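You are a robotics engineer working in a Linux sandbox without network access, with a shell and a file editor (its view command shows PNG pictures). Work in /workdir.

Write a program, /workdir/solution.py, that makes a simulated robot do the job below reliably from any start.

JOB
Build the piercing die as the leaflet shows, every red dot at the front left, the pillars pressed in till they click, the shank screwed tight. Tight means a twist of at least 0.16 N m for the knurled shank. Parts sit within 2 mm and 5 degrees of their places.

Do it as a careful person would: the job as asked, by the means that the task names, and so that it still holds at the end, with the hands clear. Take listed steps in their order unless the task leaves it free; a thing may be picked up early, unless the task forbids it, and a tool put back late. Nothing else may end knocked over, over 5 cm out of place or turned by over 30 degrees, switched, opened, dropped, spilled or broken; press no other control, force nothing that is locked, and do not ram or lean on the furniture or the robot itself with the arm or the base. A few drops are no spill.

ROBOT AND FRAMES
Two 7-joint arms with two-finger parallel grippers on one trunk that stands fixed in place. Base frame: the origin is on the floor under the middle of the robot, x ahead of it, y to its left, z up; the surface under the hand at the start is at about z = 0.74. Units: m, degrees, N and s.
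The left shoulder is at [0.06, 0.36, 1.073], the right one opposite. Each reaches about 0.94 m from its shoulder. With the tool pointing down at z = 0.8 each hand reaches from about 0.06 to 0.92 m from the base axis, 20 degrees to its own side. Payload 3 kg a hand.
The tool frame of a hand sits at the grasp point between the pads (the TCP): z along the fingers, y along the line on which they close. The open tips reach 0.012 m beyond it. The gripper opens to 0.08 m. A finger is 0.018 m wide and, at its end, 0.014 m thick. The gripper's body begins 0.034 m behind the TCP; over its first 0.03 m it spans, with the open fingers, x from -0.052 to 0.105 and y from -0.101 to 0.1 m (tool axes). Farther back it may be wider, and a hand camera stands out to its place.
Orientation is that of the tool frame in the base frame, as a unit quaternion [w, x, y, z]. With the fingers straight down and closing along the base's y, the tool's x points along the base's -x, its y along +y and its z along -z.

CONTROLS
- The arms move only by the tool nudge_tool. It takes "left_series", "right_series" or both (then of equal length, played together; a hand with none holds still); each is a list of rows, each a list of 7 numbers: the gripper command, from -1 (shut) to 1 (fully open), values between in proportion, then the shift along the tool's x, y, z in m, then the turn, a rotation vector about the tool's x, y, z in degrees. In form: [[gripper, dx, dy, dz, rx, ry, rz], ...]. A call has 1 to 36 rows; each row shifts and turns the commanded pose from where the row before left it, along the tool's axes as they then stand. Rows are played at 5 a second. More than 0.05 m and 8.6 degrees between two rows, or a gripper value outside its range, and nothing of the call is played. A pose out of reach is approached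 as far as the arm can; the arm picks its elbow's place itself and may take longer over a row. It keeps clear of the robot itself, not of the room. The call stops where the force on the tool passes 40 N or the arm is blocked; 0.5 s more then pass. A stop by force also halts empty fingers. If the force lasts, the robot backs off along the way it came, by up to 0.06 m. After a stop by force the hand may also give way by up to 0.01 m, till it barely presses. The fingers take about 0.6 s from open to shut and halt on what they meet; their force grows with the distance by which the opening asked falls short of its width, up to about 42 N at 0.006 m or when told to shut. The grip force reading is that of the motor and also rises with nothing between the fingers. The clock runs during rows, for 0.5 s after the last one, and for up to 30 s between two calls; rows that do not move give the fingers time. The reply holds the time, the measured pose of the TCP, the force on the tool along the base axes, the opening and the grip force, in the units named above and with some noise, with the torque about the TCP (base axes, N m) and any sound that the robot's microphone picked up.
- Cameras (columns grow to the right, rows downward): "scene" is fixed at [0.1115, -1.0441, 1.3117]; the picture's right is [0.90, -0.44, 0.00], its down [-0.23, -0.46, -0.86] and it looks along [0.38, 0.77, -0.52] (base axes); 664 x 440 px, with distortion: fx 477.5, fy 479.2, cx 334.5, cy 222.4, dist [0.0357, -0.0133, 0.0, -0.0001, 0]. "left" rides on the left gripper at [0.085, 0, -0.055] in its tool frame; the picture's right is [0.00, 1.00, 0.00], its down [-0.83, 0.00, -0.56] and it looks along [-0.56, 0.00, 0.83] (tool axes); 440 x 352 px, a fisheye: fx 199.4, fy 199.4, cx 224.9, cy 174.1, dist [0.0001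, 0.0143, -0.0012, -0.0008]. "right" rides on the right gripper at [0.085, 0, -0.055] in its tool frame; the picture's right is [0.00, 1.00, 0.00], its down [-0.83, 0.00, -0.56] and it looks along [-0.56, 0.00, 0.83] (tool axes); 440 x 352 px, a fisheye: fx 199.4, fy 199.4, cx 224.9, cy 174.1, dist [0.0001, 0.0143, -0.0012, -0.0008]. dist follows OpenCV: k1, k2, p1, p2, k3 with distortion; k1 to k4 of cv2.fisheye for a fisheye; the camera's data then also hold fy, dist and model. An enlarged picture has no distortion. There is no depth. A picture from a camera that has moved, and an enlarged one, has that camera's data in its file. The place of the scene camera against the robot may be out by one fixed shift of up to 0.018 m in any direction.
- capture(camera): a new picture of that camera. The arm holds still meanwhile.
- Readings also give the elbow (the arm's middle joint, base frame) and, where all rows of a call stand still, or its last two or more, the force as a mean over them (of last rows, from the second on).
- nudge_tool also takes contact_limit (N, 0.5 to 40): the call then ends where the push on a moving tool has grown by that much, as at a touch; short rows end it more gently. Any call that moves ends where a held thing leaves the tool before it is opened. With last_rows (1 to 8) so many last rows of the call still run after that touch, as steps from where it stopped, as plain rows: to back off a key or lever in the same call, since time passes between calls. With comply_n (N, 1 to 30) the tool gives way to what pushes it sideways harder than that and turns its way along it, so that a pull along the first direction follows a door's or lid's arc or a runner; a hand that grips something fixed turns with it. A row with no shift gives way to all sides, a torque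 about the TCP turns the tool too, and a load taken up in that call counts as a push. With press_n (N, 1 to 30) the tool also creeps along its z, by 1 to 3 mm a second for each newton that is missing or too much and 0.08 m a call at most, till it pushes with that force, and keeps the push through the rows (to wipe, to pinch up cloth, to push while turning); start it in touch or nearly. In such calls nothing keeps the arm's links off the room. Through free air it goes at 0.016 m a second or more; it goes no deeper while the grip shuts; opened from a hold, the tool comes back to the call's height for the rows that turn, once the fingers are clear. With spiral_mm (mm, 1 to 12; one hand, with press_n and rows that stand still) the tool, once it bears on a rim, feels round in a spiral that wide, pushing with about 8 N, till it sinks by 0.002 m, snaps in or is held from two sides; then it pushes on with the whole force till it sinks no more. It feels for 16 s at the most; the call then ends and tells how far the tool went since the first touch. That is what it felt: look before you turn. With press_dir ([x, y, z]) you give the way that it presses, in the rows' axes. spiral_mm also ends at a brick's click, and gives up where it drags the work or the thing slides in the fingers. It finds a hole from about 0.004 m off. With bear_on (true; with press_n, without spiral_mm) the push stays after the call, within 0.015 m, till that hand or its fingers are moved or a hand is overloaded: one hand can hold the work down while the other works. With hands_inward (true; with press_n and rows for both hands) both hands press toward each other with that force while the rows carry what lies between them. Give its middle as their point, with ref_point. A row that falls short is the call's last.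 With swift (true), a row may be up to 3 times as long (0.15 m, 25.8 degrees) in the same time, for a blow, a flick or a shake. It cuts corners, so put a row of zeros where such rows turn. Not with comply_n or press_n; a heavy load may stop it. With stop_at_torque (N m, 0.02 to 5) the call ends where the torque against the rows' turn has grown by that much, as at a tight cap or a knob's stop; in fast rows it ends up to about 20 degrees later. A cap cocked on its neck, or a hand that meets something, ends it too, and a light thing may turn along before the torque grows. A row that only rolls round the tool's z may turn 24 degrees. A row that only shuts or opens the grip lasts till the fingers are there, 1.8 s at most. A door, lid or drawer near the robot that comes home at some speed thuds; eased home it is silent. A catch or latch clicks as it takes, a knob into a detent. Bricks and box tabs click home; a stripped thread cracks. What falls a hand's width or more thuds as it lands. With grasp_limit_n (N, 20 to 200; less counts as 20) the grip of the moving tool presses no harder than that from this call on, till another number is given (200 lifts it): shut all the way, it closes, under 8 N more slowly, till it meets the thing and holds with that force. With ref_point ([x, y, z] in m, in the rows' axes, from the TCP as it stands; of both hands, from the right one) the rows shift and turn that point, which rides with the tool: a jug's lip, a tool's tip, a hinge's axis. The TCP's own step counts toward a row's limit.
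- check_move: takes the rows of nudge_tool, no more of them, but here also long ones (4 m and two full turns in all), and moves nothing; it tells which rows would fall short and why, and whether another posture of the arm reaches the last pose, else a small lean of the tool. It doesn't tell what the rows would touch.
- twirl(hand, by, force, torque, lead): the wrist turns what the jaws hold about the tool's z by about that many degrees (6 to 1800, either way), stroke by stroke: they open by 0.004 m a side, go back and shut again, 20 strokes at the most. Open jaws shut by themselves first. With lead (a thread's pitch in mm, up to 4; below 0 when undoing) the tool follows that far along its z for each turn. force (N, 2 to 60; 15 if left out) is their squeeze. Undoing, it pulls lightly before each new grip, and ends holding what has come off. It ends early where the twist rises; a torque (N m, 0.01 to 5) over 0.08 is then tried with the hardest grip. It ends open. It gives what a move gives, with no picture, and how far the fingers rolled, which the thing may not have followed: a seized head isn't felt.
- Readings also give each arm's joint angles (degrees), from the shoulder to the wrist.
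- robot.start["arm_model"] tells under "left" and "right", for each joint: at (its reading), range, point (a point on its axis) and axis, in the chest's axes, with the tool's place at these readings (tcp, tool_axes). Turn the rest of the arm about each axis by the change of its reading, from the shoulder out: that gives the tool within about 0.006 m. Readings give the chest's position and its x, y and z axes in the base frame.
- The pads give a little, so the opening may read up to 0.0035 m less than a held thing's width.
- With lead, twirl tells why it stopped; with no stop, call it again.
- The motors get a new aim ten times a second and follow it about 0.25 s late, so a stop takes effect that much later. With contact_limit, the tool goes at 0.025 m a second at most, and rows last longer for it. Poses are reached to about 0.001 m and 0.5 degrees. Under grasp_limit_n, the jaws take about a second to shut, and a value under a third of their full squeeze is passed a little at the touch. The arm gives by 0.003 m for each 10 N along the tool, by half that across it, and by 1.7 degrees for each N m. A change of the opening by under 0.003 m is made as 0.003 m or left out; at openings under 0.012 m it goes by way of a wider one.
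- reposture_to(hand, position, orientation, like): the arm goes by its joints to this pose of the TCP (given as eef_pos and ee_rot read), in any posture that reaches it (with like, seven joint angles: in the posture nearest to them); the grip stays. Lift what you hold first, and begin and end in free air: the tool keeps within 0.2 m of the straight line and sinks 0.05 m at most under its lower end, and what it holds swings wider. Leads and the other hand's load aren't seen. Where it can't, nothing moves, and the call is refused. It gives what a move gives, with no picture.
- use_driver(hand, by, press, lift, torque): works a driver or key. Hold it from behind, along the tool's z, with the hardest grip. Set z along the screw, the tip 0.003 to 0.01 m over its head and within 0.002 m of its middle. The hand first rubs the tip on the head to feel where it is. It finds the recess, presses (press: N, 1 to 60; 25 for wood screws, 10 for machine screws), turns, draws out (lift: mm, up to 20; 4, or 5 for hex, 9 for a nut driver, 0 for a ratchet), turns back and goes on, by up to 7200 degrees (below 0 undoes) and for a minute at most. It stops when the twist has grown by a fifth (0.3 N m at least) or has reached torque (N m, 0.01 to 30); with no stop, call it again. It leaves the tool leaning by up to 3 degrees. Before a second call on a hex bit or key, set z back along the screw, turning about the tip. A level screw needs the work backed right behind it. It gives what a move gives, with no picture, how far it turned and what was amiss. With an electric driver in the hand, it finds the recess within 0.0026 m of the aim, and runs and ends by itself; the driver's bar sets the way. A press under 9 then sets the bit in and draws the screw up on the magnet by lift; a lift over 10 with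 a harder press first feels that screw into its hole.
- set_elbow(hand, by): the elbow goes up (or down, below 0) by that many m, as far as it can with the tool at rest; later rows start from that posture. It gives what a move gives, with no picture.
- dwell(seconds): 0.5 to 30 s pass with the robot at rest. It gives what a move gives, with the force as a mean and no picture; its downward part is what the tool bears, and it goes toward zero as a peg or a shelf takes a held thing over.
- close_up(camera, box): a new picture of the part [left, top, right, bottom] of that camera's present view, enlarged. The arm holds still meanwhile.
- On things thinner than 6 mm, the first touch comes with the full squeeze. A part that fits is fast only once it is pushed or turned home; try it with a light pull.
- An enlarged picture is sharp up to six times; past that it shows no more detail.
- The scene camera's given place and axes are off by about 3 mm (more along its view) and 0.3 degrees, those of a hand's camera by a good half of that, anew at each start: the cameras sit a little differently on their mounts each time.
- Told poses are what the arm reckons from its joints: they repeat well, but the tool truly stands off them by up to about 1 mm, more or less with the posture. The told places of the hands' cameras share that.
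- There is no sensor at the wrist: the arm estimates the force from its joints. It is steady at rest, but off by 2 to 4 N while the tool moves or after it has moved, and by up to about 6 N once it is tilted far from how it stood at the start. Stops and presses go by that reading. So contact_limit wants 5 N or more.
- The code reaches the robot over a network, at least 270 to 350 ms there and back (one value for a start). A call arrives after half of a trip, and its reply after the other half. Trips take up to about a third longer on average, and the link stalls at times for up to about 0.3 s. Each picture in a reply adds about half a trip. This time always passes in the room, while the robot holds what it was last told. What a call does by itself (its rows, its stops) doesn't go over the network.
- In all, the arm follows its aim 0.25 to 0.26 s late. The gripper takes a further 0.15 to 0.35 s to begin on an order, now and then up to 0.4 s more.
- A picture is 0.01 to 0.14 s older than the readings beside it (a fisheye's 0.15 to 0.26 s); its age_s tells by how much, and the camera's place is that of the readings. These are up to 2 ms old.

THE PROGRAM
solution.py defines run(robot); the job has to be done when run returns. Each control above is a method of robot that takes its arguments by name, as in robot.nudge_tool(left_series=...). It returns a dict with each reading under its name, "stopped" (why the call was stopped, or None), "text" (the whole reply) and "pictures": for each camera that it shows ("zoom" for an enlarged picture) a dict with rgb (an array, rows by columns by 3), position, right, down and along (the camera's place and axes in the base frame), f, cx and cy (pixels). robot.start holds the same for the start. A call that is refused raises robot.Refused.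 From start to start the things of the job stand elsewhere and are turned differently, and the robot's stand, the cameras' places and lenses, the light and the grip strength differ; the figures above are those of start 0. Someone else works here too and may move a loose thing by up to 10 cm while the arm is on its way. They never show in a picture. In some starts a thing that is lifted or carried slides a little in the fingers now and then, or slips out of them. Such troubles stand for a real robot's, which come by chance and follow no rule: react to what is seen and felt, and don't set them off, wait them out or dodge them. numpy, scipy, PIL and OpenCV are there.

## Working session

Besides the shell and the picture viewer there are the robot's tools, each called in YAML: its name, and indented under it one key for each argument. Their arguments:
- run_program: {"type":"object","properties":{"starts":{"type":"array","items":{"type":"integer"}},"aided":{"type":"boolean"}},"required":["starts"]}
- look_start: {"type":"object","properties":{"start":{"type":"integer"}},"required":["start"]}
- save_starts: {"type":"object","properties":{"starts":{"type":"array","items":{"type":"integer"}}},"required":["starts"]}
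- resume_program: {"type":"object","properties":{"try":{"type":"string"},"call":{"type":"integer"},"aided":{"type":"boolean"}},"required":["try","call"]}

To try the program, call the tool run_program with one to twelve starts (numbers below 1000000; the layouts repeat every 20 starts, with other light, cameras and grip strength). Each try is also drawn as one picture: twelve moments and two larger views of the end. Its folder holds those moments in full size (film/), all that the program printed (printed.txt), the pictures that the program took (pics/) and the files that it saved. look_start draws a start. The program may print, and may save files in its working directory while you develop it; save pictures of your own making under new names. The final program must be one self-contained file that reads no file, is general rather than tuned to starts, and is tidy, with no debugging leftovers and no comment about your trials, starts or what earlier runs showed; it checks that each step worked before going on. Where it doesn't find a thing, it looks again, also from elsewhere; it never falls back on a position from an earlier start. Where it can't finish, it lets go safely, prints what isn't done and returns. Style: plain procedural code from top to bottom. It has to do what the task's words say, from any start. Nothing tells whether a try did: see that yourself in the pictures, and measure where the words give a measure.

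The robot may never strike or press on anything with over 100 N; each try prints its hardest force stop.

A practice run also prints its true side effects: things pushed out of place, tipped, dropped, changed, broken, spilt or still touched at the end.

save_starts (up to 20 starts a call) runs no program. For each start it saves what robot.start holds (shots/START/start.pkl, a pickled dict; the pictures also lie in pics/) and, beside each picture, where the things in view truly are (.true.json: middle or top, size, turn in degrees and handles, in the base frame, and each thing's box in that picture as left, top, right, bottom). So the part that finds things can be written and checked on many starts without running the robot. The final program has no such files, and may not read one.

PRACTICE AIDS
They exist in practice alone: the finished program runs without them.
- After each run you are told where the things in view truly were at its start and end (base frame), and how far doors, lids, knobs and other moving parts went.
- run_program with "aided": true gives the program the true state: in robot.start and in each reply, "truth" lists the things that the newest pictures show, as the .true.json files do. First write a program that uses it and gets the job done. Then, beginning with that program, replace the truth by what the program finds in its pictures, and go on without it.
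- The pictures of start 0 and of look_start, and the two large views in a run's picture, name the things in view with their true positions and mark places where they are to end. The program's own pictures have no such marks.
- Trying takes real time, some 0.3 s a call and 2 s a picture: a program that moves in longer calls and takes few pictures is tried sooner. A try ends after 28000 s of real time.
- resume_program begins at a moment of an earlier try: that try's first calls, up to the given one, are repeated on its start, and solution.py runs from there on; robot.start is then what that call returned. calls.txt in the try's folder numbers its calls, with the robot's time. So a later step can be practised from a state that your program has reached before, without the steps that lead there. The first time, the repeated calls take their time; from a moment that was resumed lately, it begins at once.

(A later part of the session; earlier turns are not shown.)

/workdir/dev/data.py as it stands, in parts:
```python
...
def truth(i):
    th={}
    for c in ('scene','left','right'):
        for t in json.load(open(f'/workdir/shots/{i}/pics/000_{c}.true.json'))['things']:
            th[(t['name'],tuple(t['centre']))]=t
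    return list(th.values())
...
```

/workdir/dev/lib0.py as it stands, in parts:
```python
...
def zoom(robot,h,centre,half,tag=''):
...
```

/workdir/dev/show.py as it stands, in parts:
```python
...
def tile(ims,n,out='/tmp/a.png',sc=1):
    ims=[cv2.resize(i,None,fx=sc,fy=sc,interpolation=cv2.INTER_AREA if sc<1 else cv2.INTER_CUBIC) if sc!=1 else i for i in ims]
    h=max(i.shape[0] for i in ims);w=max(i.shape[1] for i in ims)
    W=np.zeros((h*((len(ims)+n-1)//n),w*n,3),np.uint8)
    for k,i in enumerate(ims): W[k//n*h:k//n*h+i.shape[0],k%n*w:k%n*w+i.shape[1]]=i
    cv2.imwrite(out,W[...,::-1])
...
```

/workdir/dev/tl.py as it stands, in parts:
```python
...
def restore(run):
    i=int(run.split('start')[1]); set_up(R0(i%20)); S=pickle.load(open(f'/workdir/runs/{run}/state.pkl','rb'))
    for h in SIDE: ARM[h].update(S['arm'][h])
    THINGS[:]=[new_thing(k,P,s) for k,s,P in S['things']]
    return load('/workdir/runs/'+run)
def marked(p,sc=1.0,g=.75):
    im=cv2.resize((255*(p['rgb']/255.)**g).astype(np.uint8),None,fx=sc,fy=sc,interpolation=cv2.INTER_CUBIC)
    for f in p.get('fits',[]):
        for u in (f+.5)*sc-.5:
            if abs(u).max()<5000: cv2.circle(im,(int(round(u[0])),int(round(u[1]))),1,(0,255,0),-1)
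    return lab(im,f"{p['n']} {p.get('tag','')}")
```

```bash
cd /workdir/dev; cat s8.py s8b.py m_a.py dbg.py tl.py v.py; ls ../runs ../
```

```text
# ---------------------------------------------------------------- choosing a grip

# For each part: how far down from its top the fingers may take it, and how far above its seat they may let go.
HOLDS = {"dowel": ((11, 8), 5), "button": ((8, 11), 7), "pillar": ((22,), 0), "collar": ((10, 16), 65),
         "spring": ((12, 18), 40), "punch": ((8,), 8), "shank": ((20,), 0), "block": ((13,), 2),
         "plate": ((6.5,), 2), "shoe": ((20,), 2)}


def last_word(thing):
    return thing["kind"].split()[-1]


def grips_for(thing):
    """Tool poses in the thing's frame, each with its cost, cheapest first."""
    found = []
    heavy = {"shoe": 3.0, "block": 1.0}.get(last_word(thing), 0.5)
    offsets = (0,) if thing["round"] else (0, -11, 11, -22, 22, -33, 33)
    for rank, depth in enumerate(HOLDS[last_word(thing)][0]):
        for pitch in (0,) if thing["kind"] == "shank" else (0, 8, -8, 16, -16, 24, -24, 32, -32, 40, -40):
            tips = (12 * np.cos(np.radians(pitch)) + 9 * abs(np.sin(np.radians(pitch)))) * MM
            if thing["round"]:
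                tips = min(12 / np.cos(np.radians(pitch)), 8 / (abs(np.sin(np.radians(pitch))) + 1e-9)) * MM
            for offset in offsets:
                for yaw in (0,) if thing["round"] else (0, 180):
                    pose = tool_pose([offset * MM, 0, thing["height"] - depth * MM + tips], yaw, pitch)
                    found.append((rank + (abs(pitch) / 12) ** 1.5 + 0.1 * (pitch < 0) + heavy * (offset / 14) ** 2, pose))
    return sorted(found, key=lambda entry: entry[0])


def spins_of(thing, pose):
    """The poses in which the thing is the same as in this one."""
    return [pose @ turn("z", yaw) for yaw in range(0, 360, 15)] if thing["round"] else [pose]


def reach_cost(hand, pose, rise):
    worst = strain(hand, pose)
    worst = max([worst] + [strain(hand, lifted(pose, share * rise)) for share in (0.5, 1) if worst < 0.9])
    return 3 * worst ** 2 if worst < 0.9 else np.inf


def tight_cost(room, least):
    return np.inf if room < least else 4 * (1 - min(room / (14 * MM), 1)) ** 2


def cheapest(hand, options, rise, limit):
    """Of options (cost, tool pose, ...), the cheapest once the arm's reach is counted in."""
    best = (limit,)
    for cost, pose, *rest in sorted(options, key=lambda entry: entry[0]):
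        if cost < best[0]:
            cost += reach_cost(hand, pose, rise)
            best = min(best, (cost, pose, *rest), key=lambda entry: entry[0])
    return best if len(best) > 1 else None


def ways_to_take(hand, thing, grip):
    options = []
    for frame in spins_of(thing, thing["pose"]):
        pose = frame @ grip
        for spare, cost in ((9 * MM, 0), (5.5 * MM, 1)):
            points = apply(pose, hand_skin(thing["width"] + 2 * spare))
            if points[:, 2].min() > TABLE + 0.5 * MM and clearance(points, [t for t in THINGS if t is not thing]) > 3 * MM:
                cost += tight_cost(clearance(points, [thing]), 2.5 * MM) + 0.002 * abs(polar(hand, pose)[5])
                options.append((cost, pose, spare))
    return options


def ways_to_seat(hand, thing, grip, seat):
    options = []
    for frame in spins_of(thing, seat):
        points = apply(frame @ grip, hand_skin(thing["width"] + 8 * MM))
        for fall in (0, 2, 4, 6, 8, 12, 16, 20, 25, 30, 35, 40, 45, 50, 55, 60, 65):
            if fall > HOLDS[last_word(thing)][1]:
                break
            room = clearance(points + fall * MM * UP, [thing])
            if room > 1.5 * MM:
                room = clearance(points + (fall + 12) * MM * UP, [thing])
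                cost = tight_cost(room, 5 * MM) + 0.25 * np.sqrt(fall) + 0.002 * abs(polar(hand, frame @ grip)[5])
                options.append((cost, frame @ grip, fall * MM))
                break
    return options


def plan_for(thing, seat, rise, hands=SIDE):
    """The best way to take the thing and put it at the seat, or None."""
    best = {"cost": 30.0}
    for cost, grip in grips_for(thing):
        for hand in hands:
            own = cost + (hand == "left")
            if own >= best["cost"]:
                continue
            taking = cheapest(hand, ways_to_take(hand, thing, grip), 0.09, best["cost"] - own)
            seating = taking and cheapest(hand, ways_to_seat(hand, thing, grip, seat), rise, best["cost"] - own - taking[0])
            if seating:
                best = {"cost": own + taking[0] + seating[0], "hand": hand, "thing": thing, "grip": grip,
                        "take": taking[1], "spare": taking[2], "seat": seating[1], "fall": seating[2]}
    return best if "hand" in best else None


# ---------------------------------------------------------------- taking and seating

def snapshot(hand, thing, margin=6 * MM):
    corners = corners_of(thing)
    return photo(hand, np.vstack([around(corner, margin) for corner in corners]))


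def grid_poses(pose, reach, step):
    steps = np.arange(-round(reach / step), round(reach / step) + 1) * step
    return np.array([shift(x, y) @ pose for x in steps for y in steps])


def locate(thing, pictures, reach):
    """Fit a standing thing to the pictures, looking this far round. Returns how well it fits."""
    best_pose(thing, pictures[-1:], grid_poses(thing["pose"], reach, reach / 10), reach / 8)
    return fit([thing], pictures, [2, 2, 0.6, 0, 0, 0 if thing["round"] else 2], reach=1.0 * MM)


def take(plan):
    """Grip the thing as planned and lift it."""
    hand, thing = plan["hand"], plan["thing"]
    arm = ARM[hand]
    park("left" if hand == "right" else "right")
    offset = inv(thing["pose"]) @ plan["take"]
    depth = top_of(thing)[2] - apply(plan["take"], hand_skin(0.04)[:2 * len(FINGER_SKIN)])[:, 2].min()
    arm["gap"] = min(thing["width"] + 2 * plan["spare"], 0.08)
    travel(hand, lifted(plan["take"], depth + 0.06))
    pictures = [snapshot(hand, thing, 14 * MM)]
    before = thing["pose"].copy()  # DEBUG
    score = locate(thing, pictures, 8 * MM)
    print("  hover", round(score, 2), DEBUG_six(thing["pose"]) - DEBUG_six(before))  # DEBUG
    DEBUG_mark("hover " + thing["kind"], thing)  # DEBUG
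    if score < 0.25:
        raise Trouble(f"the {thing['kind']} is not where it was")
    move(hand, lifted(thing["pose"] @ offset, depth + 8 * MM), rest=2)
    pictures.append(snapshot(hand, thing))
    score = locate(thing, pictures, 3 * MM)
    print("  near", round(score, 2), DEBUG_six(thing["pose"]) - DEBUG_six(before))  # DEBUG
    DEBUG_mark("near", thing)  # DEBUG
    if move(hand, truly(hand, thing["pose"] @ offset), step=0.005, contact_limit=8):
        raise Trouble(f"the fingers met something beside the {thing['kind']}")
    set_gap(hand, 0.0)
    arm["gap"] = 0.0
    if abs(READ[hand + "_width"] - thing["width"] + 1.5 * MM) > 3.5 * MM:
        raise Trouble(f"the fingers did not close on the {thing['kind']}")
    thing["pose"] = thing["pose"] @ (offset @ inv(plan["grip"]))
    arm["held"], arm["grip"], thing["state"] = thing, inv(measured(hand)) @ thing["pose"], "held"
    arm["grip"][1, 3] = 0.0
    print("  grip", DEBUG_six(arm["grip"] @ plan["grip"]), READ[hand + "_width"])  # DEBUG
    check_hold(hand)
    move(hand, lifted(arm["aim"], 0.035), step=0.01, rest=1)
    check_hold(hand)


def check_hold(hand):
    """See how the thing sits between the fingers."""
    arm = ARM[hand]
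    thing = arm["held"]
    picture = snapshot(hand, thing)
    thing["pose"] = picture["tool"] @ arm["grip"]
    score = fit([thing], [picture], [1, 0.5, 1, 0.5, 2, 0.5], pivot=picture["tool"], reach=1.5 * MM)
    print("  hold", round(score, 2), DEBUG_six(inv(picture["tool"]) @ thing["pose"] @ inv(arm["grip"])), READ[hand + "_width"])  # DEBUG
    DEBUG_mark("hold", thing)  # DEBUG
    carry_along(hand)


def seat_of(step):
    """Where the step's part belongs, from where its guides are."""
    kind, x, y, z, _ = step
    shoe = known("lower shoe")[0]["pose"]
    seat = shoe @ shift(x * MM, y * MM, z * MM)
    return seat


def move_die(pose):
    """Take the lower shoe, with all that is on it, to be at this pose."""
    shoe = known("lower shoe")[0]
    change = pose @ inv(shoe["pose"])
    for thing in [shoe] + [thing for thing in THINGS if thing["state"] == "fitted"]:
        thing["pose"] = change @ thing["pose"]


def put(plan, step):
    hand, thing = plan["hand"], plan["thing"]
    arm = ARM[hand]
    shoe = known("lower shoe")[0]
    spin = inv(seat_of(step)) @ plan["seat"] @ inv(plan["grip"])
    entry = (step[4] - step[3]) * MM
    move_die(ARM[hand]["shoe"])
    pictures = []
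    travel(hand, lifted(seat_of(step) @ spin @ inv(arm["grip"]), entry + 30 * MM))
    check_hold(hand)
    for height in (5 * MM, None):
        pictures.append(photo(hand, around(lifted(seat_of(step), entry)[:3, 3], 0.05 if thing["round"] else 0.13)))
        move_die(ARM[hand]["shoe"])
        score = fit([shoe] + [t for t in THINGS if t["state"] == "fitted" and last_word(t) in ("pillar", "block", "plate", "shoe")], pictures, [1, 1, 0.5, 0, 0, 0.15])
        print("  die", round(score, 2), DEBUG_six(shoe["pose"]) - DEBUG_six(ARM[hand]["shoe"]))  # DEBUG
        DEBUG_mark("die", shoe, *[t for t in THINGS if t["state"] == "fitted"])  # DEBUG
        goal = seat_of(step) @ spin @ inv(arm["grip"])
        if height:
            move(hand, lifted(goal, entry + height), step=0.01, rest=1)
    stopped = move(hand, truly(hand, lifted(goal, plan["fall"] - 12 * MM * (plan["fall"] == 0 and thing["kind"] in ("pillar", "upper shoe", "shank")))), step=0.005, contact_limit=10)
    stopped = bool(stopped)
    print("  in", stopped, DEBUG_six(inv(shoe["pose"]) @ thing["pose"])[:3], step)  # DEBUG
    check_hold(hand)
    if thing["kind"] == "pillar":
        for force in (15, 30):
            move(hand, arm["aim"], rest=10, press_n=force)
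            arm["aim"] = measured(hand)
            print("  press", force, DEBUG_six(inv(shoe["pose"]) @ thing["pose"])[:3], READ["text"][:150])  # DEBUG
        check_hold(hand)
    set_gap(hand, thing["width"] + 8 * MM)
    arm["held"], thing["state"], thing["pose"] = None, "fitted", seat_of(step) @ spin
    move(hand, lifted(arm["aim"], 0.03), step=0.01, rest=1)
    pictures = [snapshot(hand, thing, 10 * MM)]
    move(hand, lifted(arm["aim"], 0.05), rest=2)
    pictures.append(snapshot(hand, thing, 10 * MM))
    best_pose(thing, pictures, np.array([lifted(thing["pose"], z * MM) for z in np.arange(-25, 25, 0.5)]), 1 * MM)
    score = fit([thing], pictures, [1, 1, 3, 0, 0, 0 if thing["round"] else 1], reach=1.0 * MM)
    print("  after", round(score, 2), DEBUG_six(inv(shoe["pose"]) @ thing["pose"]))  # DEBUG
    DEBUG_mark("after", thing)  # DEBUG
    if thing["kind"] != "pillar": thing["pose"] = seat_of(step) @ spin


# For each step of the leaflet: the part, its seat's x, y and z on the lower shoe, and the height at which it enters.
STEPS = ([("dowel", x, y, 12, 25) for x, y, _ in DOWEL_HOLES] + [("die block", 0, 0, 25, 41)]
         + [(size + " button", x, 0, 25, 41) for size, x in zip(SIZES, ROW)]
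         + [("pillar", x, 0, 5, 25) for x in (-76, 76)] + [("collar", x, 0, 25, 135) for x in (-76, 76)]
         + [("stripper plate", 0, 0, 55, 135)] + [("spring", x, 0, 63, 135) for x in (-76, 76)]
         + [("punch plate", 0, 0, 95, 135)] + [(size + " punch", x, 0, 59, 105) for size, x in zip(SIZES, ROW)]
         + [("upper shoe", 0, 0, 115, 135), ("shank", 0, 0, 136, 148)])


def do_step(step):
    plans = [plan_for(thing, seat_of(step), (step[4] - step[3] + 30) * MM) for thing in known(step[0], "loose")]
    plan = min(filter(None, plans), key=lambda plan: plan["cost"], default=None)
    if plan is None:
        raise Trouble(f"there is no way to bring the {step[0]} to its place")
    print(step, DEBUG_plan(plan))  # DEBUG
    take(plan)
    put(plan, step)


def run(robot):
    set_up(robot)
    try:
        survey()
        for step in STEPS[:8]: do_step(step)
    except Trouble as e: print("TROUBLE",e)
    finally:
        DEBUG_dump()
import pickle, time
np.set_printoptions(suppress=True, precision=4, linewidth=200)
DEBUG_LOG = []
def DEBUG_keep(picture):
    picture["n"] = len(DEBUG_LOG); picture["time"] = READ["time"]
    DEBUG_LOG.append(picture)
def DEBUG_dump():
    out = []
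    for p in DEBUG_LOG:
        q = {k: v for k, v in p.items() if k in ("f", "centre", "told", "pose", "tool", "hand", "width", "n", "time", "tag", "things", "fits")}
        q["jpg"] = cv2.imencode(".jpg", p["rgb"][..., ::-1], [cv2.IMWRITE_JPEG_QUALITY, 97, cv2.IMWRITE_JPEG_SAMPLING_FACTOR, cv2.IMWRITE_JPEG_SAMPLING_FACTOR_444])[1]
        out.append(q)
    pickle.dump(out, open("log.pkl", "wb"))

DEBUG_V=[0]
def DEBUG_rated(things,rated):
    if DEBUG_V[0] and things: print('   ',things[0]['pose'][:2,3].round(3),[(t['kind'],round(s,2)) for s,t in rated],[t.get('DEBUG_colour') for t in things[:1]])
def DEBUG_six(P): return np.r_[P[:3,3]*1000,np.degrees(Rotation.from_matrix(P[:3,:3]).as_rotvec())].round(2)
DEBUG_CALLS=[]
def DEBUG_reply(hand,r,goal,options):
    err=((measured(hand)-goal)[:3,3]*1000).round(1)
    extra={k:v for k,v in r.items() if 'sound' in k}
    line=f"{r['time']:.1f} {hand} {options} err {err} F {r[hand+'_force']} T {r[hand+'_torque']} w {r[hand+'_width']} {(r['stopped'] or '')[:70]} {extra}"
    DEBUG_CALLS.append(line)
    if r['stopped'] or options or extra: print('     ',line)
def DEBUG_mark(tag,*things):
    p=DEBUG_LOG[-1]; p['tag']=tag
    p['fits']=[project(p,apply(t['pose'],edges_in(p,t)[:,:3])).astype(np.float32) for t in things]
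    p['things']=[(t['kind'],t['state'],t['pose'].copy()) for t in THINGS]
def DEBUG_plan(p):
    g=p['grip']; return f"{p['hand']} cost {p['cost']:.1f} grip {(g[:3,3]*1000).round(1)} pitch {np.degrees(np.arcsin(g[2,0])):.0f} yaws {yaw_of(p['take']):.0f} {yaw_of(p['seat']):.0f} spare {p['spare']*1000} fall {p['fall']*1000} t={READ['time']:.0f} pic {len(DEBUG_LOG)}"
_dump=DEBUG_dump
def DEBUG_dump():
    _dump(); open('moves.txt','w').write('\n'.join(DEBUG_CALLS))
    pickle.dump(dict(things=[(t['kind'],t['state'],t['pose']) for t in THINGS],arm={h:{k:ARM[h].get(k) for k in('mount','bench','shoe')} for h in ARM}),open('state.pkl','wb'))
import sys; sys.path.insert(0,'/workdir/dev')
from prog import *
import prog
from show import *
from data import *
def draw(p,things,sc=2,gamma=.7,all=False):
    im=cv2.resize((255*(p['rgb']/255.)**gamma).astype(np.uint8),None,fx=sc,fy=sc,interpolation=cv2.INTER_CUBIC)
    for t in things:
        e=edges_in(p,t)
        for u in (project(p,apply(t['pose'],e[:,:3]))+.5)*sc-.5:
            if abs(u).max()<5000: cv2.circle(im,(int(round(u[0])),int(round(u[1]))),1 if sc>1 else 0,(0,255,0),-1)
    return im
CAM=inv(np.array(tool_pose([0,0,0])))@np.eye(4)
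def old(p):
    told=camera_pose(p); s=p['state']; h=p['hand']
    w,x,y,z=s[h+'_ee_rot']; T=shift(*s[h+'_eef_pos']); T[:3,:3]=Rotation.from_quat([x,y,z,w]).as_matrix()
    return dict(rgb=p['rgb'],f=p['f'],centre=np.array([p['cx'],p['cy']])-.5,told=told,pose=told.copy(),tool=T,hand=h,width=0.08,tag=p['tag'])
def kind_of(n):
    return {'stop collar':'collar','pillar spring':'spring','upper die shoe':'upper shoe'}.get(n,n.replace('die button','button'))
def true_things(i):
    return [new_thing(kind_of(t['name']),standing(t['centre'][0],t['centre'][1],t['yaw'],t['foot_top_z'][0])) for t in truth(i)]
def six(P): return np.r_[P[:3,3]*1000,np.degrees(Rotation.from_matrix(P[:3,:3]).as_rotvec())].round(2)
class R0:
    def __init__(s,i): s.start=start(i)
def survey(i):
    L=load(f'/workdir/runs/00{7+i//10}_start{i}')
    for p in L: p['centre']=p['centre']-.5
    return L
def restore(run):
    i=int(run.split('start')[1]); set_up(R0(i%20)); S=pickle.load(open(f'/workdir/runs/{run}/state.pkl','rb'))
    for h in SIDE: ARM[h].update(S['arm'][h])
    THINGS[:]=[new_thing(k,P,s) for k,s,P in S['things']]
    return load('/workdir/runs/'+run)
def marked(p,sc=1.0,g=.75):
    im=cv2.resize((255*(p['rgb']/255.)**g).astype(np.uint8),None,fx=sc,fy=sc,interpolation=cv2.INTER_CUBIC)
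    for f in p.get('fits',[]):
        for u in (f+.5)*sc-.5:
            if abs(u).max()<5000: cv2.circle(im,(int(round(u[0])),int(round(u[1]))),1,(0,255,0),-1)
    return lab(im,f"{p['n']} {p.get('tag','')}")
from tl import *
L=load('/workdir/runs/'+sys.argv[1]); idx=eval(sys.argv[2])
tile([marked(L[i],float(sys.argv[4]) if len(sys.argv)>4 else .7) for i in idx if i<len(L)],int(sys.argv[3]) if len(sys.argv)>3 else 6)
../:
dev
mont.py
pics
runs
shots
solution.py
start0

../runs:
002_start0
003_start0
004_start0
005_start0
006_start7
007_start0
007_start1
007_start2
007_start3
007_start4
007_start5
007_start6
007_start7
007_start8
007_start9
008_start10
008_start11
008_start12
008_start13
008_start14
008_start15
008_start16
008_start17
008_start18
008_start19
009_start27
010_start0
011_start0
012_start0
```

View /workdir/start0/pics/000_scene.png

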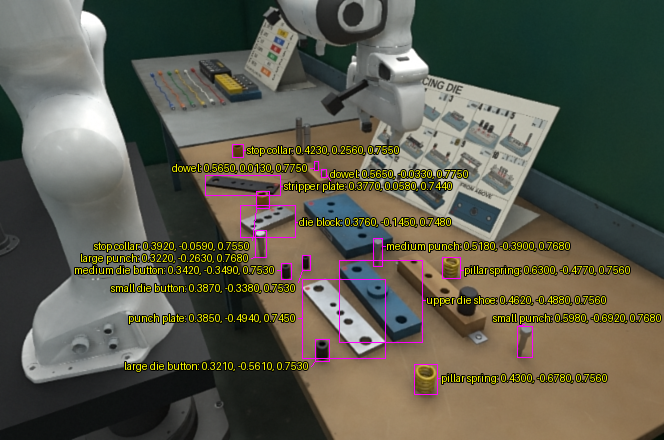

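```bash
cd /workdir; ls pics runs/002_start0 runs/002_start0/pics | head -80; cat dev/data.py dev/show.py; python3 -c "
import sys; sys.path.insert(0,'dev')
from data import *
for t in truth(0): print(t)
" | cut -c1-260
```

```text
pics:

runs/002_start0:
calls.txt
film
film.png
pics
printed.txt
solution.py

runs/002_start0/pics:
000_left.json
000_left.png
000_right.json
000_right.png
000_scene.json
000_scene.png
001_zoom.json
001_zoom.png
002_zoom.json
002_zoom.png
003_zoom.json
003_zoom.png
004_zoom.json
004_zoom.png
005_zoom.json
005_zoom.png
006_zoom.json
006_zoom.png
007_zoom.json
007_zoom.png
008_zoom.json
008_zoom.png
009_zoom.json
009_zoom.png
010_zoom.json
010_zoom.png
011_zoom.json
011_zoom.png
013_zoom.json
013_zoom.png
import json,pickle,numpy as np
def start(i): return pickle.load(open(f'/workdir/shots/{i}/start.pkl','rb'))
def truth(i):
    th={}
    for c in ('scene','left','right'):
        for t in json.load(open(f'/workdir/shots/{i}/pics/000_{c}.true.json'))['things']:
            th[(t['name'],tuple(t['centre']))]=t
    return list(th.values())
def origin(i):
    d=[t['centre'] for t in truth(i) if t['name']=='dowel']
    d.sort(key=lambda c:c[1]); return np.array([d[1][0]-0.015,d[1][1]-0.013])
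import sys,pickle,numpy as np,cv2
def tile(ims,n,out='/tmp/a.png',sc=1):
    ims=[cv2.resize(i,None,fx=sc,fy=sc,interpolation=cv2.INTER_AREA if sc<1 else cv2.INTER_CUBIC) if sc!=1 else i for i in ims]
    h=max(i.shape[0] for i in ims);w=max(i.shape[1] for i in ims)
    W=np.zeros((h*((len(ims)+n-1)//n),w*n,3),np.uint8)
    for k,i in enumerate(ims): W[k//n*h:k//n*h+i.shape[0],k%n*w:k%n*w+i.shape[1]]=i
    cv2.imwrite(out,W[...,::-1])
def lab(im,t):
    im=np.ascontiguousarray(im).copy(); cv2.putText(im,t,(3,16),0,0.6,(255,255,0),1,cv2.LINE_AA); return im
if __name__=='__main__':
    L=pickle.load(open(sys.argv[1],'rb')); idx=eval(sys.argv[2]) if len(sys.argv)>2 else range(len(L))
    tile([lab(L[i]['rgb'],f"{i} {L[i]['tag']}") for i in idx if i<len(L)],int(sys.argv[3]),sc=float(sys.argv[4]))
def load(path):
    L=pickle.load(open(path if path.endswith('pkl') else path+'/log.pkl','rb'))
    for p in L:
        if 'jpg' in p: p['rgb']=np.ascontiguousarray(cv2.imdecode(p.pop('jpg'),1)[...,::-1])
    return L
{'name': 'dowel', 'centre': [0.565, 0.013, 0.775], 'size': [0.012, 0.012, 0.028], 'yaw': -90.0, 'tilt': 0, 'foot_top_z': [0.761, 0.789], 'box': [397, 141, 408, 152]}
{'name': 'stop collar', 'centre': [0.423, 0.256, 0.755], 'size': [0.03, 0.03, 0.03], 'yaw': 135.0, 'tilt': 0, 'foot_top_z': [0.74, 0.77]}
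{'name': 'pillar spring', 'centre': [0.63, -0.477, 0.756], 'size': [0.03, 0.03, 0.032], 'yaw': -127.0, 'tilt': 0, 'foot_top_z': [0.74, 0.772], 'box': [143, 154, 162, 177]}
{'name': 'dowel', 'centre': [0.565, -0.033, 0.775], 'size': [0.012, 0.012, 0.028], 'yaw': -90.0, 'tilt': 0, 'foot_top_z': [0.761, 0.789], 'box': [383, 139, 394, 150]}
{'name': 'stop collar', 'centre': [0.392, -0.059, 0.755], 'size': [0.03, 0.03, 0.03], 'yaw': 1.0, 'tilt': 0, 'foot_top_z': [0.74, 0.77], 'box': [376, 34, 410, 67]}
{'name': 'pillar spring', 'centre': [0.43, -0.678, 0.756], 'size': [0.03, 0.03, 0.032], 'yaw': 24.0, 'tilt': 0, 'foot_top_z': [0.74, 0.772], 'box': [31, 60, 59, 88]}
{'name': 'small die button', 'centre': [0.387, -0.338, 0.753], 'size': [0.014, 0.014, 0.026], 'yaw': -46.0, 'tilt': 0, 'foot_top_z': [0.74, 0.766], 'box': [227, 7, 238, 20]}
{'name': 'small punch', 'centre': [0.598, -0.692, 0.768], 'size': [0.016, 0.016, 0.056], 'yaw': -162.0, 'tilt': 0, 'foot_top_z': [0.74, 0.796], 'box': [48, 149, 67, 167]}
{'name': 'medium die button', 'centre': [0.342, -0.349, 0.753], 'size': [0.017, 0.017, 0.026], 'yaw': 123.0, 'tilt': 0, 'foot_top_z': [0.74, 0.766], 'box': [218, -24, 231, -8]}
{'name': 'medium punch', 'centre': [0.518, -0.39, 0.768], 'size': [0.018, 0.018, 0.056], 'yaw': 0.0, 'tilt': 0, 'foot_top_z': [0.74, 0.796], 'box': [186, 97, 200, 116]}
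{'name': 'large die button', 'centre': [0.321, -0.561, 0.753], 'size': [0.02, 0.02, 0.026], 'yaw': -2.0, 'tilt': 0, 'foot_top_z': [0.74, 0.766], 'box': [70, -18, 104, 12]}
{'name': 'large punch', 'centre': [0.322, -0.263, 0.768], 'size': [0.02, 0.02, 0.056], 'yaw': -40.0, 'tilt': 0, 'foot_top_z': [0.74, 0.796], 'box': [274, -42, 311, -11]}
{'name': 'die block', 'centre': [0.376, -0.145, 0.748], 'size': [0.112, 0.054, 0.016], 'yaw': -164.0, 'tilt': 0, 'foot_top_z': [0.74, 0.756], 'box': [316, -20, 394, 76]}
{'name': 'stripper plate', 'centre': [0.377, 0.058, 0.744], 'size': [0.188, 0.05, 0.008], 'yaw': 139.0, 'tilt': 0, 'foot_top_z': [0.74, 0.748], 'box': [376, 12, 450, 111]}
{'name': 'punch plate', 'centre': [0.385, -0.494, 0.745], 'size': [0.188, 0.05, 0.01], 'yaw': -85.0, 'tilt': 0, 'foot_top_z': [0.74, 0.75], 'box': [65, -8, 194, 62]}
{'name': 'upper die shoe', 'centre': [0.462, -0.488, 0.756], 'size': [0.192, 0.054, 0.033], 'yaw': -90.0, 'tilt': 0, 'foot_top_z': [0.74, 0.773], 'box': [72, 46, 198, 100]}
```

```bash
cd /workdir; python3 -c "
import cv2,glob,numpy as np
f=sorted(glob.glob('runs/002_start0/pics/*zoom.png'))
ims=[cv2.imread(x) for x in f]
print([i.shape for i in ims])
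ims=[cv2.resize(i,(440,int(440*i.shape[0]/i.shape[1]))) for i in ims]
W=np.zeros((440*3,440*4,3),np.uint8)
for k,i in enumerate(ims): W[k//4*440:k//4*440+min(440,i.shape[0]),k%4*440:k%4*440+440]=i[:440]
cv2.imwrite('/tmp/a.png',W)
"; ls runs/003_start0/pics | wc -l;  ls runs/003_start0; tail -30 runs/012_start0/printed.txt | cut -c1-220; tail -5 runs/012_start0/calls.txt
```

```text
[(441, 664, 3), (441, 664, 3), (441, 664, 3), (441, 664, 3), (441, 664, 3), (441, 664, 3), (441, 664, 3), (441, 664, 3), (441, 664, 3), (441, 664, 3), (440, 440, 3), (440, 440, 3)]
36
calls.txt
film
film.png
log.pkl
pics
printed.txt
solution.py
  hold 0.65 [ 0.47  0.72 -0.34  0.05  0.42 -0.  ] 0.018
  after 0.48 [-76.07  -0.62   7.58  -0.    -0.   120.  ]
('pillar', 76, 0, 5, 25) right cost 0.0 grip [  0.   0. 120.] pitch -0 yaws 45 -0 spare 9.000000000000002 fall 0.0 t=395 pic 111
  hover 0.58 [0.29 2.02 0.52 0.   0.   0.  ]
  near 0.5 [-0.09  1.79  1.38  0.    0.    0.  ]
      403.5 right {'contact_limit': 8} err [ 0.1  0.7 -1.5] F [-0.5, 0.2, 0.7] T [-0.12, -0.25, -0.1] w 0.036  {}
  grip [ 0.43  0.54 -0.08  0.26 -0.02  0.07] 0.0176
  hold 0.68 [ 0.15  0.19 -0.18 -0.02  0.16  0.  ] 0.0176
      407.4 right {} err [ 0.1  0.3 -1.4] F [0.2, -0.1, 1.4] T [-0.15, 0.01, -0.28] w 0.0 stopped in row 5 (right hand): the held thing left the tool; the comma {}
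  hold 0.57 [ 0.05 -0.22 -0.   -0.34 -0.09 -0.  ] 0.0
  hold 0.03 [ 0.05  0.35  0.01 -0.53  0.53  0.  ] 0.0
  die 0.57 [ 0.74  0.11  0.19  0.    0.   -0.07]
  die 0.54 [ 0.69  0.16  0.41  0.    0.   -0.12]
      418.0 right {'contact_limit': 10} err [-0.3 -0.8  0.1] F [1.1, 0.3, 1.6] T [0.0, -0.01, 0.09] w 0.0  {}
  in False [76.32 -0.08 -6.62] ('pillar', 76, 0, 5, 25)
  hold 0.06 [ 0.01  0.02 -0.   -0.04  0.01 -0.  ] 0.0
      421.6 right {'press_n': 15} err [ -0.3  -0.1 -39.9] F [0.3, -0.1, 1.0] T [-0.15, -0.05, 0.08] w 0.0  {}
  press 15 [ 75.62  -0.08 -46.62] time: 421.6
left_eef_pos: [0.3643, 0.6008, 1.0998]
left_ee_rot: [-0.002, 0.001, 1.0, -0.002]
left_force: [0.2, 0.3, -1.1]
left_mean force: [-0.1, 0.42
      424.0 right {'press_n': 30} err [ -0.3  -0.1 -37.8] F [-0.3, -0.6, 1.0] T [0.04, -0.11, 0.05] w 0.0 stopped in row 8 (right hand): the force on the tool passed its limit  {}
  press 30 [ 75.72  -0.38 -84.42] time: 424.0
left_eef_pos: [0.3644, 0.6008, 1.0998]
left_ee_rot: [-0.002, 0.001, 1.0, -0.002]
left_force: [1.2, -0.5, -1.8]
left_mean force: [-0.18, 0.
  hold 0.0 [ 0.  0.  0.  0. -0.  0.] 0.0
  after 0.09 [75.25 -0.06 -9.07 -0.   -0.   90.  ]
247 426.5 s nudge_tool
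248 428.4 s nudge_tool
249 428.8 s close_up
250 430.6 s nudge_tool
251 430.9 s close_up
```

View /tmp/a.png

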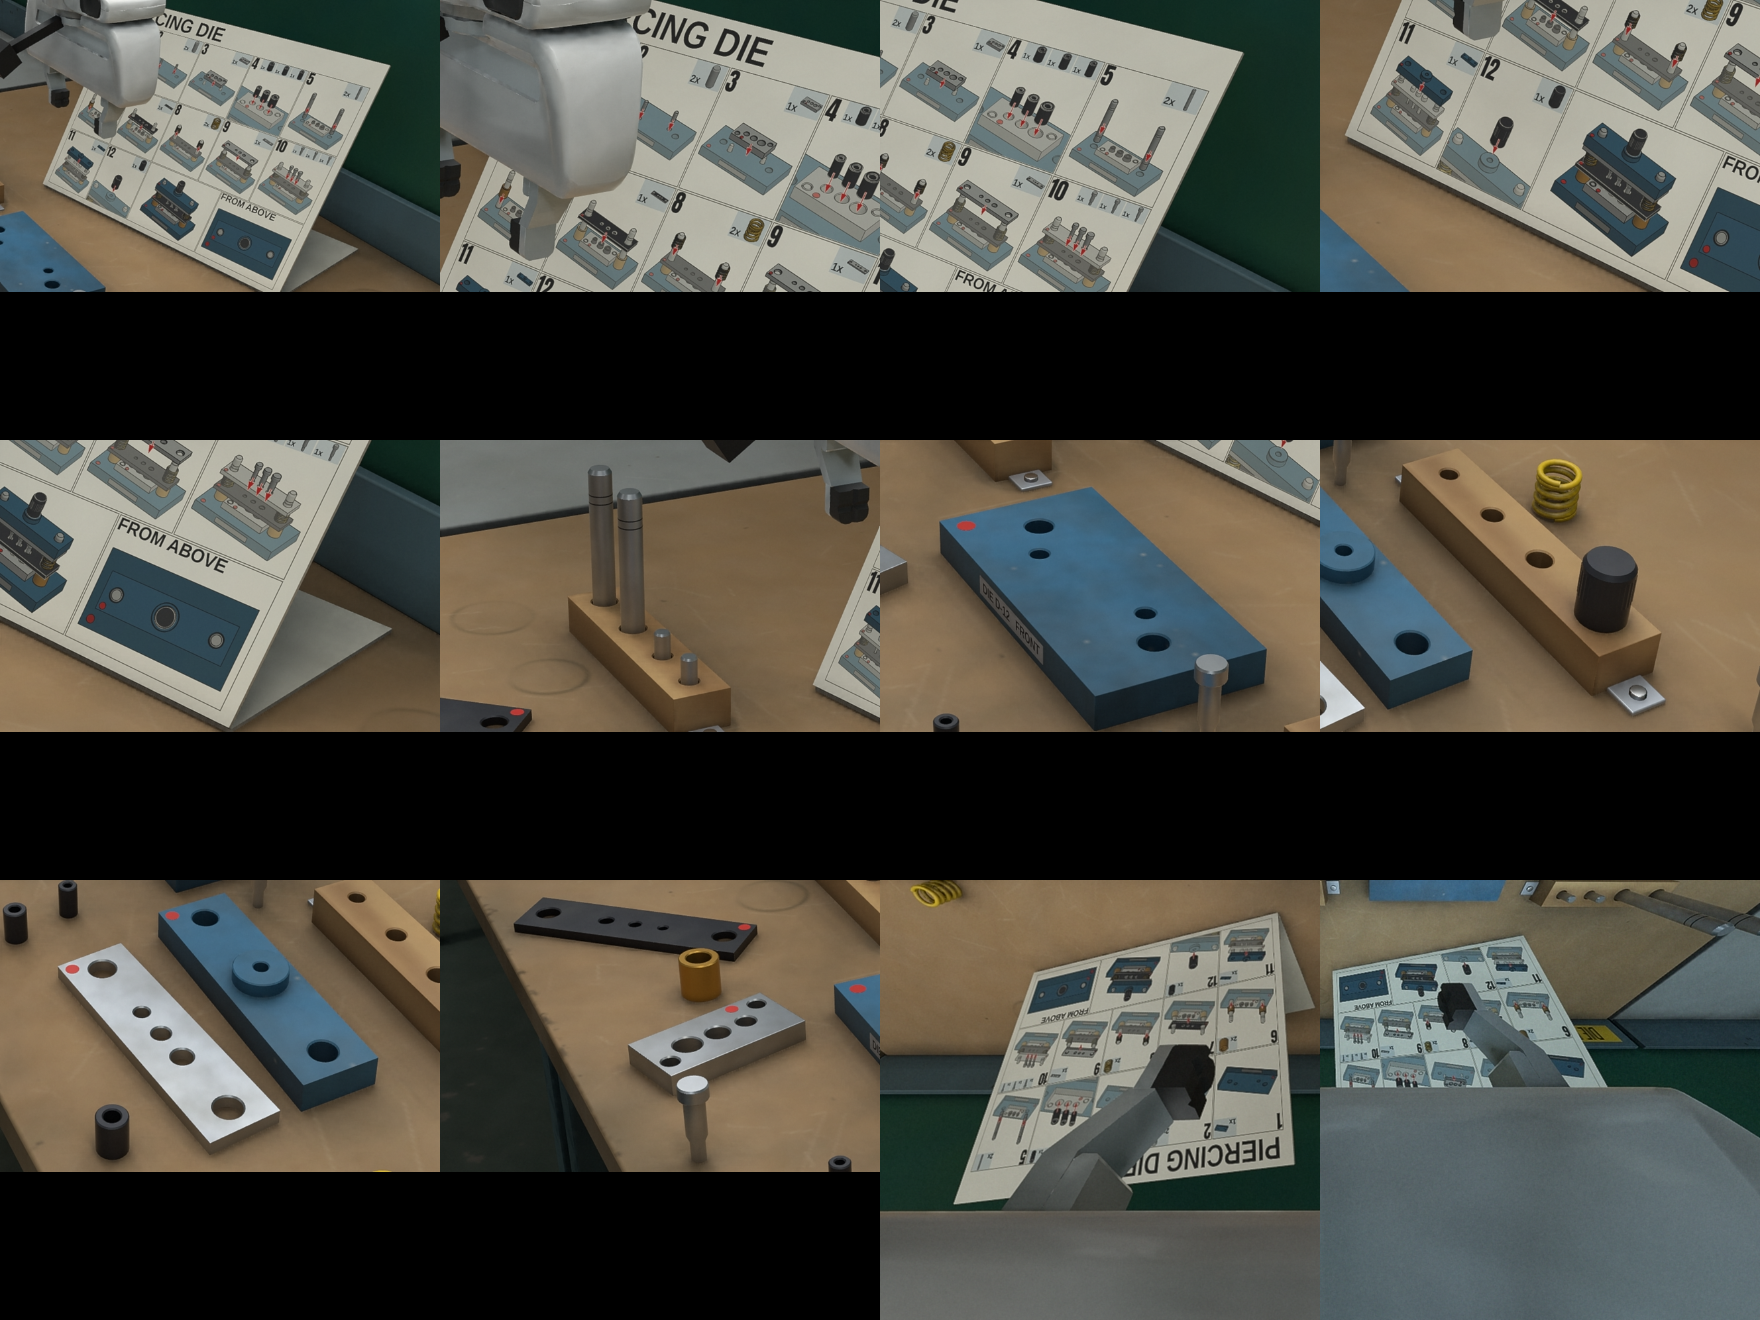

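```bash
cd /workdir; grep -n "pillar', -76" -A 22 runs/012_start0/printed.txt | cut -c1-200; sed -n 215,236p runs/012_start0/calls.txt
```

```text
88:('pillar', -76, 0, 5, 25) right cost 0.0 grip [  0.   0. 120.] pitch -0 yaws 45 30 spare 9.000000000000002 fall 0.0 t=355 pic 100
89-  hover 0.59 [0.31 1.82 0.38 0.   0.   0.  ]
90-  near 0.55 [0.07 1.46 1.09 0.   0.   0.  ]
91-      366.2 right {'contact_limit': 8} err [-0.2 -0.8 -4.2] F [-0.3, 0.1, 0.8] T [0.03, -0.06, 0.1] w 0.0356  {}
92-  grip [-0.19 -0.   -0.59 -0.   -0.   -0.13] 0.018
93-  hold 0.7 [ 0.39  0.7  -0.23  0.13  0.11 -0.  ] 0.018
94-  hold 0.66 [ 0.32  0.69 -0.22  0.15 -0.02 -0.  ] 0.018
95-  hold 0.72 [ 0.43  0.72 -0.27  0.13 -0.03 -0.  ] 0.018
96-  die 0.49 [ 0.12 -0.23  0.26  0.    0.    0.07]
97-  die 0.49 [ 0.13 -0.18  0.3   0.    0.    0.12]
98-      381.0 right {'contact_limit': 10} err [-0.  -0.5 11.8] F [0.0, -1.1, -1.8] T [0.12, -0.1, -0.12] w 0.018 stopped in row 6 (right hand): the force on the tool changed by as muc {}
99:  in True [-75.47  -0.04   8.29] ('pillar', -76, 0, 5, 25)
100-  hold 0.67 [ 0.44  0.73 -0.31 -0.04 -0.13 -0.  ] 0.018
101-      384.6 right {'press_n': 15} err [ 0.4 -0.2 -0.2] F [-2.5, -3.0, 12.2] T [-0.03, 0.07, -0.1] w 0.018  {}
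102-  press 15 [-75.86   0.53   8.09] time: 384.6
103-left_eef_pos: [0.3641, 0.6005, 1.1001]
104-left_ee_rot: [-0.002, 0.001, 1.0, -0.002]
105-left_force: [-0.2, 0.8, -1.0]
106-left_mean force: [-0.34, 0.
107-      387.7 right {'press_n': 30} err [-0.2 -0.1 -1.1] F [-8.3, -3.2, 26.4] T [-0.02, 0.16, -0.09] w 0.018  {}
108-  press 30 [-76.47   1.13   6.99] time: 387.7
109-left_eef_pos: [0.3637, 0.6007, 1.1002]
110-left_ee_rot: [-0.002, 0.001, 1.0, -0.002]
111-left_force: [-0.3, 0.7, -1.0]
112-left_mean force: [-0.34, 0.
113-  hold 0.65 [ 0.47  0.72 -0.34  0.05  0.42 -0.  ] 0.018
114-  after 0.48 [-76.07  -0.62   7.58  -0.    -0.   120.  ]
115-('pillar', 76, 0, 5, 25) right cost 0.0 grip [  0.   0. 120.] pitch -0 yaws 45 -0 spare 9.000000000000002 fall 0.0 t=395 pic 111
116-  hover 0.58 [0.29 2.02 0.52 0.   0.   0.  ]
117-  near 0.5 [-0.09  1.79  1.38  0.    0.    0.  ]
118-      403.5 right {'contact_limit': 8} err [ 0.1  0.7 -1.5] F [-0.5, 0.2, 0.7] T [-0.12, -0.25, -0.1] w 0.036  {}
119-  grip [ 0.43  0.54 -0.08  0.26 -0.02  0.07] 0.0176
120-  hold 0.68 [ 0.15  0.19 -0.18 -0.02  0.16  0.  ] 0.0176
121-      407.4 right {} err [ 0.1  0.3 -1.4] F [0.2, -0.1, 1.4] T [-0.15, 0.01, -0.28] w 0.0 stopped in row 5 (right hand): the held thing left the tool; the comma {}
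215 376.6 s close_up
216 378.4 s nudge_tool
217 378.8 s close_up
218 381.0 s nudge_tool
219 381.4 s close_up
220 384.6 s nudge_tool
221 387.7 s nudge_tool
222 388.1 s close_up
223 390.8 s nudge_tool
224 392.6 s nudge_tool
225 392.9 s close_up
226 394.8 s nudge_tool
227 395.1 s close_up
228 398.6 s nudge_tool
229 399.0 s close_up
230 400.9 s nudge_tool
231 401.2 s close_up
232 403.5 s nudge_tool
233 405.3 s nudge_tool
234 405.7 s close_up
235 407.4 s nudge_tool
236 407.7 s close_up
```

```bash
cd /workdir; cat > solution.py <<'E'
import re
def show(r):
    t=r["text"]
    t="\n".join(l for l in t.split("\n") if not l.startswith("left_") and not l.startswith("chest") and "joint" not in l and "elbow" not in l and "rot" not in l)
    print(t.replace("\n"," | "))
def run(robot):
    print([k for k in robot.start])
    show(robot.nudge_tool(right_series=[[-1,0,0,0,0,0,0]]*10,press_n=15))
    show(robot.nudge_tool(right_series=[[-1,0,0,0,0,0,0]]*10,press_n=30))
    show(robot.nudge_tool(right_series=[[-1,0,0,0,0,0,0]]*10,press_n=30))
    show(robot.dwell(seconds=0.5))
    for i in range(2):
        r=robot.nudge_tool(right_series=[[-1,0,0,0.001,0,0,0]]*16)
        show(r)
    print([k for k in r])
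    show(robot.nudge_tool(right_series=[[-1,0,0,-0.001,0,0,0]]*5))
    show(robot.nudge_tool(right_series=[[-1,0,0,-0.001,0,0,0]]*10))
E
```

```text
(no output)
```

resume_program:
  try: "012_start0"
  call: 219

```text
start 0: the program ran to its end; ended at 402 s after 8 calls; force stops 2, the hardest at 41 N; side effects: pd pillar0 is still touched; picture: runs/013_start0/film.png
truly, at the start (base frame, m): dowel middle [0.565, 0.013, 0.775], turned -90.0 degrees; stop collar middle [0.423, 0.256, 0.755], turned 135.0 degrees; pillar spring middle [0.63, -0.477, 0.756], turned -127.0 degrees; dowel middle [0.565, -0.033, 0.775], turned -90.0 degrees; stop collar middle [0.392, -0.059, 0.755], turned 1.0 degrees; pillar spring middle [0.43, -0.678, 0.756], turned 24.0 degrees; small die button middle [0.387, -0.338, 0.753], turned -46.0 degrees; small punch middle [0.598, -0.692, 0.768], turned -162.0 degrees; medium die button middle [0.342, -0.349, 0.753], turned 123.0 degrees; medium punch middle [0.518, -0.39, 0.768], turned 0.0 degrees; large die button middle [0.321, -0.561, 0.753], turned -2.0 degrees; large punch middle [0.322, -0.263, 0.768], turned -40.0 degrees; die block middle [0.376, -0.145, 0.748], turned -164.0 degrees; stripper plate middle [0.377, 0.058, 0.744], turned 139.0 degrees; punch plate middle [0.385, -0.494, 0.745], turned -85.0 degrees; upper die shoe middle [0.462, -0.488, 0.756], turned -90.0 degrees
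truly, at the end (base frame, m): dowel middle [0.536, -0.286, 0.766], turned -11.0 degrees; stop collar middle [0.423, 0.256, 0.755], turned 135.0 degrees; pillar spring middle [0.63, -0.477, 0.756], turned -127.0 degrees; dowel middle [0.51, -0.196, 0.766], turned -119.0 degrees; stop collar middle [0.392, -0.059, 0.755], turned 1.0 degrees; pillar spring middle [0.43, -0.678, 0.756], turned 24.0 degrees; small die button middle [0.526, -0.216, 0.777], turned -67.0 degrees; small punch middle [0.598, -0.692, 0.768], turned -162.0 degrees; medium die button middle [0.526, -0.239, 0.777], turned 107.0 degrees; medium punch middle [0.518, -0.39, 0.768], turned 0.0 degrees; large die button middle [0.526, -0.265, 0.777], turned 117.0 degrees; large punch middle [0.322, -0.263, 0.768], turned -40.0 degrees; die block middle [0.526, -0.24, 0.772], turned -90.0 degrees; stripper plate middle [0.377, 0.058, 0.744], turned 139.0 degrees; punch plate middle [0.385, -0.494, 0.745], turned -85.0 degrees; upper die shoe middle [0.462, -0.488, 0.756], turned -90.0 degrees
es', 'arm_model']
time: 384.4 | right_eef_pos: [0.5258, -0.1635, 0.8678] | right_force: [-2.5, -1.6, 11.3] | right_mean force: [-3.31, -1.6, 11.74] | right_torque: [-0.04, 0.01, -0.09] | right_width: 0.018 | right_grip_force: 42.3
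time: 387.3 | right_eef_pos: [0.5258, -0.1633, 0.8669] | right_force: [-10.0, -4.4, 28.0] | right_mean force: [-8.65, -4.2, 26.08] | right_torque: [0.07, 0.07, -0.03] | right_width: 0.018 | right_grip_force: 42.0 | heard: snap
time: 390.1 | right_eef_pos: [0.5258, -0.1633, 0.8668] | right_force: [-8.1, -5.3, 27.3] | right_mean force: [-8.52, -5.08, 27.27] | right_torque: [0.09, 0.01, -0.02] | right_width: 0.018 | right_grip_force: 41.7
time: 391.5 | right_eef_pos: [0.5258, -0.1633, 0.8668] | right_force: [-8.1, -5.3, 27.2] | right_mean force: [-8.05, -5.33, 27.27] | right_torque: [0.09, -0.02, -0.03] | right_width: 0.018 | right_grip_force: 41.9
time: 393.5 | right_eef_pos: [0.5255, -0.1634, 0.8668] | right_force: [-4.9, -0.1, 0.6] | right_torque: [-0.05, -0.23, -0.05] | right_width: 0.018 | right_grip_force: 42.0 | stops so far: 1, the hardest at 41 N | stopped in row 6 (right hand): the force on the tool passed its limit at 41 N (the readings are from after the stop); the commanded pose is now the measured one
time: 397.6 | right_eef_pos: [0.5256, -0.1634, 0.8668] | right_force: [-7.8, 0.3, 2.6] | right_torque: [0.0, -0.51, 0.02] | right_width: 0.018 | right_grip_force: 41.5 | stops so far: 2, the hardest at 41 N | stopped in row 16 (right hand): the force on the tool passed its limit at 41 N (the readings are from after the stop); the commanded pose is now the measured one
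['stopped', 'text', 'time', 'left_eef_pos', 'left_ee_rot', 'left_force', 'left_torque', 'left_width', 'left_grip_force', 'left_joint angles', 'left_elbow', 'right_eef_pos', 'right_ee_rot', 'right_force', 'right_torque', 'right_width', 'right_grip_force', 'right_joint angles', 'right_elbow', "right joints allow a turn about the tool's z of", 'chest position', 'chest axes', 'stops so far', 'stopped in row 16 (right hand)', 'pictures']
time: 399.4 | right_eef_pos: [0.5255, -0.1634, 0.8668] | right_force: [-3.2, 2.2, -11.0] | right_torque: [-0.01, -0.5, 0.0] | right_width: 0.018 | right_grip_force: 41.8 | stops so far: 2, the hardest at 41 N
time: 402.3 | right_eef_pos: [0.5269, -0.1634, 0.8811] | right_force: [-0.5, -1.1, -1.9] | right_torque: [-0.07, -0.1, -0.16] | right_width: 0.018 | right_grip_force: 42.0 | heard: pop | stops so far: 2, the hardest at 41 N
```

```bash
cd /workdir/dev; cat > /tmp/q.py <<'E'
import sys; sys.path.insert(0,'/workdir/dev')
from tl import *
L=restore('012_start0')
for p in L[40:112]: print(p['n'],p.get('tag'),end='; ')
tile([marked(L[i],1.3) for i in (43,44,84,85,104,107)],3)
E
python3 /tmp/q.py
```

```text
40 hover dowel; 41 near; 42 hold; 43 hold; 44 hold; 45 die; 46 die; 47 hold; 48 None; 49 after; 50 hover dowel; 51 near; 52 hold; 53 hold; 54 hold; 55 die; 56 die; 57 hold; 58 None; 59 after; 60 hover die block; 61 near; 62 hold; 63 hold; 64 hold; 65 die; 66 die; 67 hold; 68 None; 69 after; 70 hover small button; 71 near; 72 hold; 73 hold; 74 hold; 75 die; 76 die; 77 hold; 78 None; 79 after; 80 hover medium button; 81 near; 82 hold; 83 hold; 84 hold; 85 die; 86 die; 87 hold; 88 None; 89 after; 90 hover large button; 91 near; 92 hold; 93 hold; 94 hold; 95 die; 96 die; 97 hold; 98 None; 99 after; 100 hover pillar; 101 near; 102 hold; 103 hold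; 104 hold; 105 die; 106 die; 107 hold; 108 hold; 109 None; 110 after; 111 hover pillar; 
```

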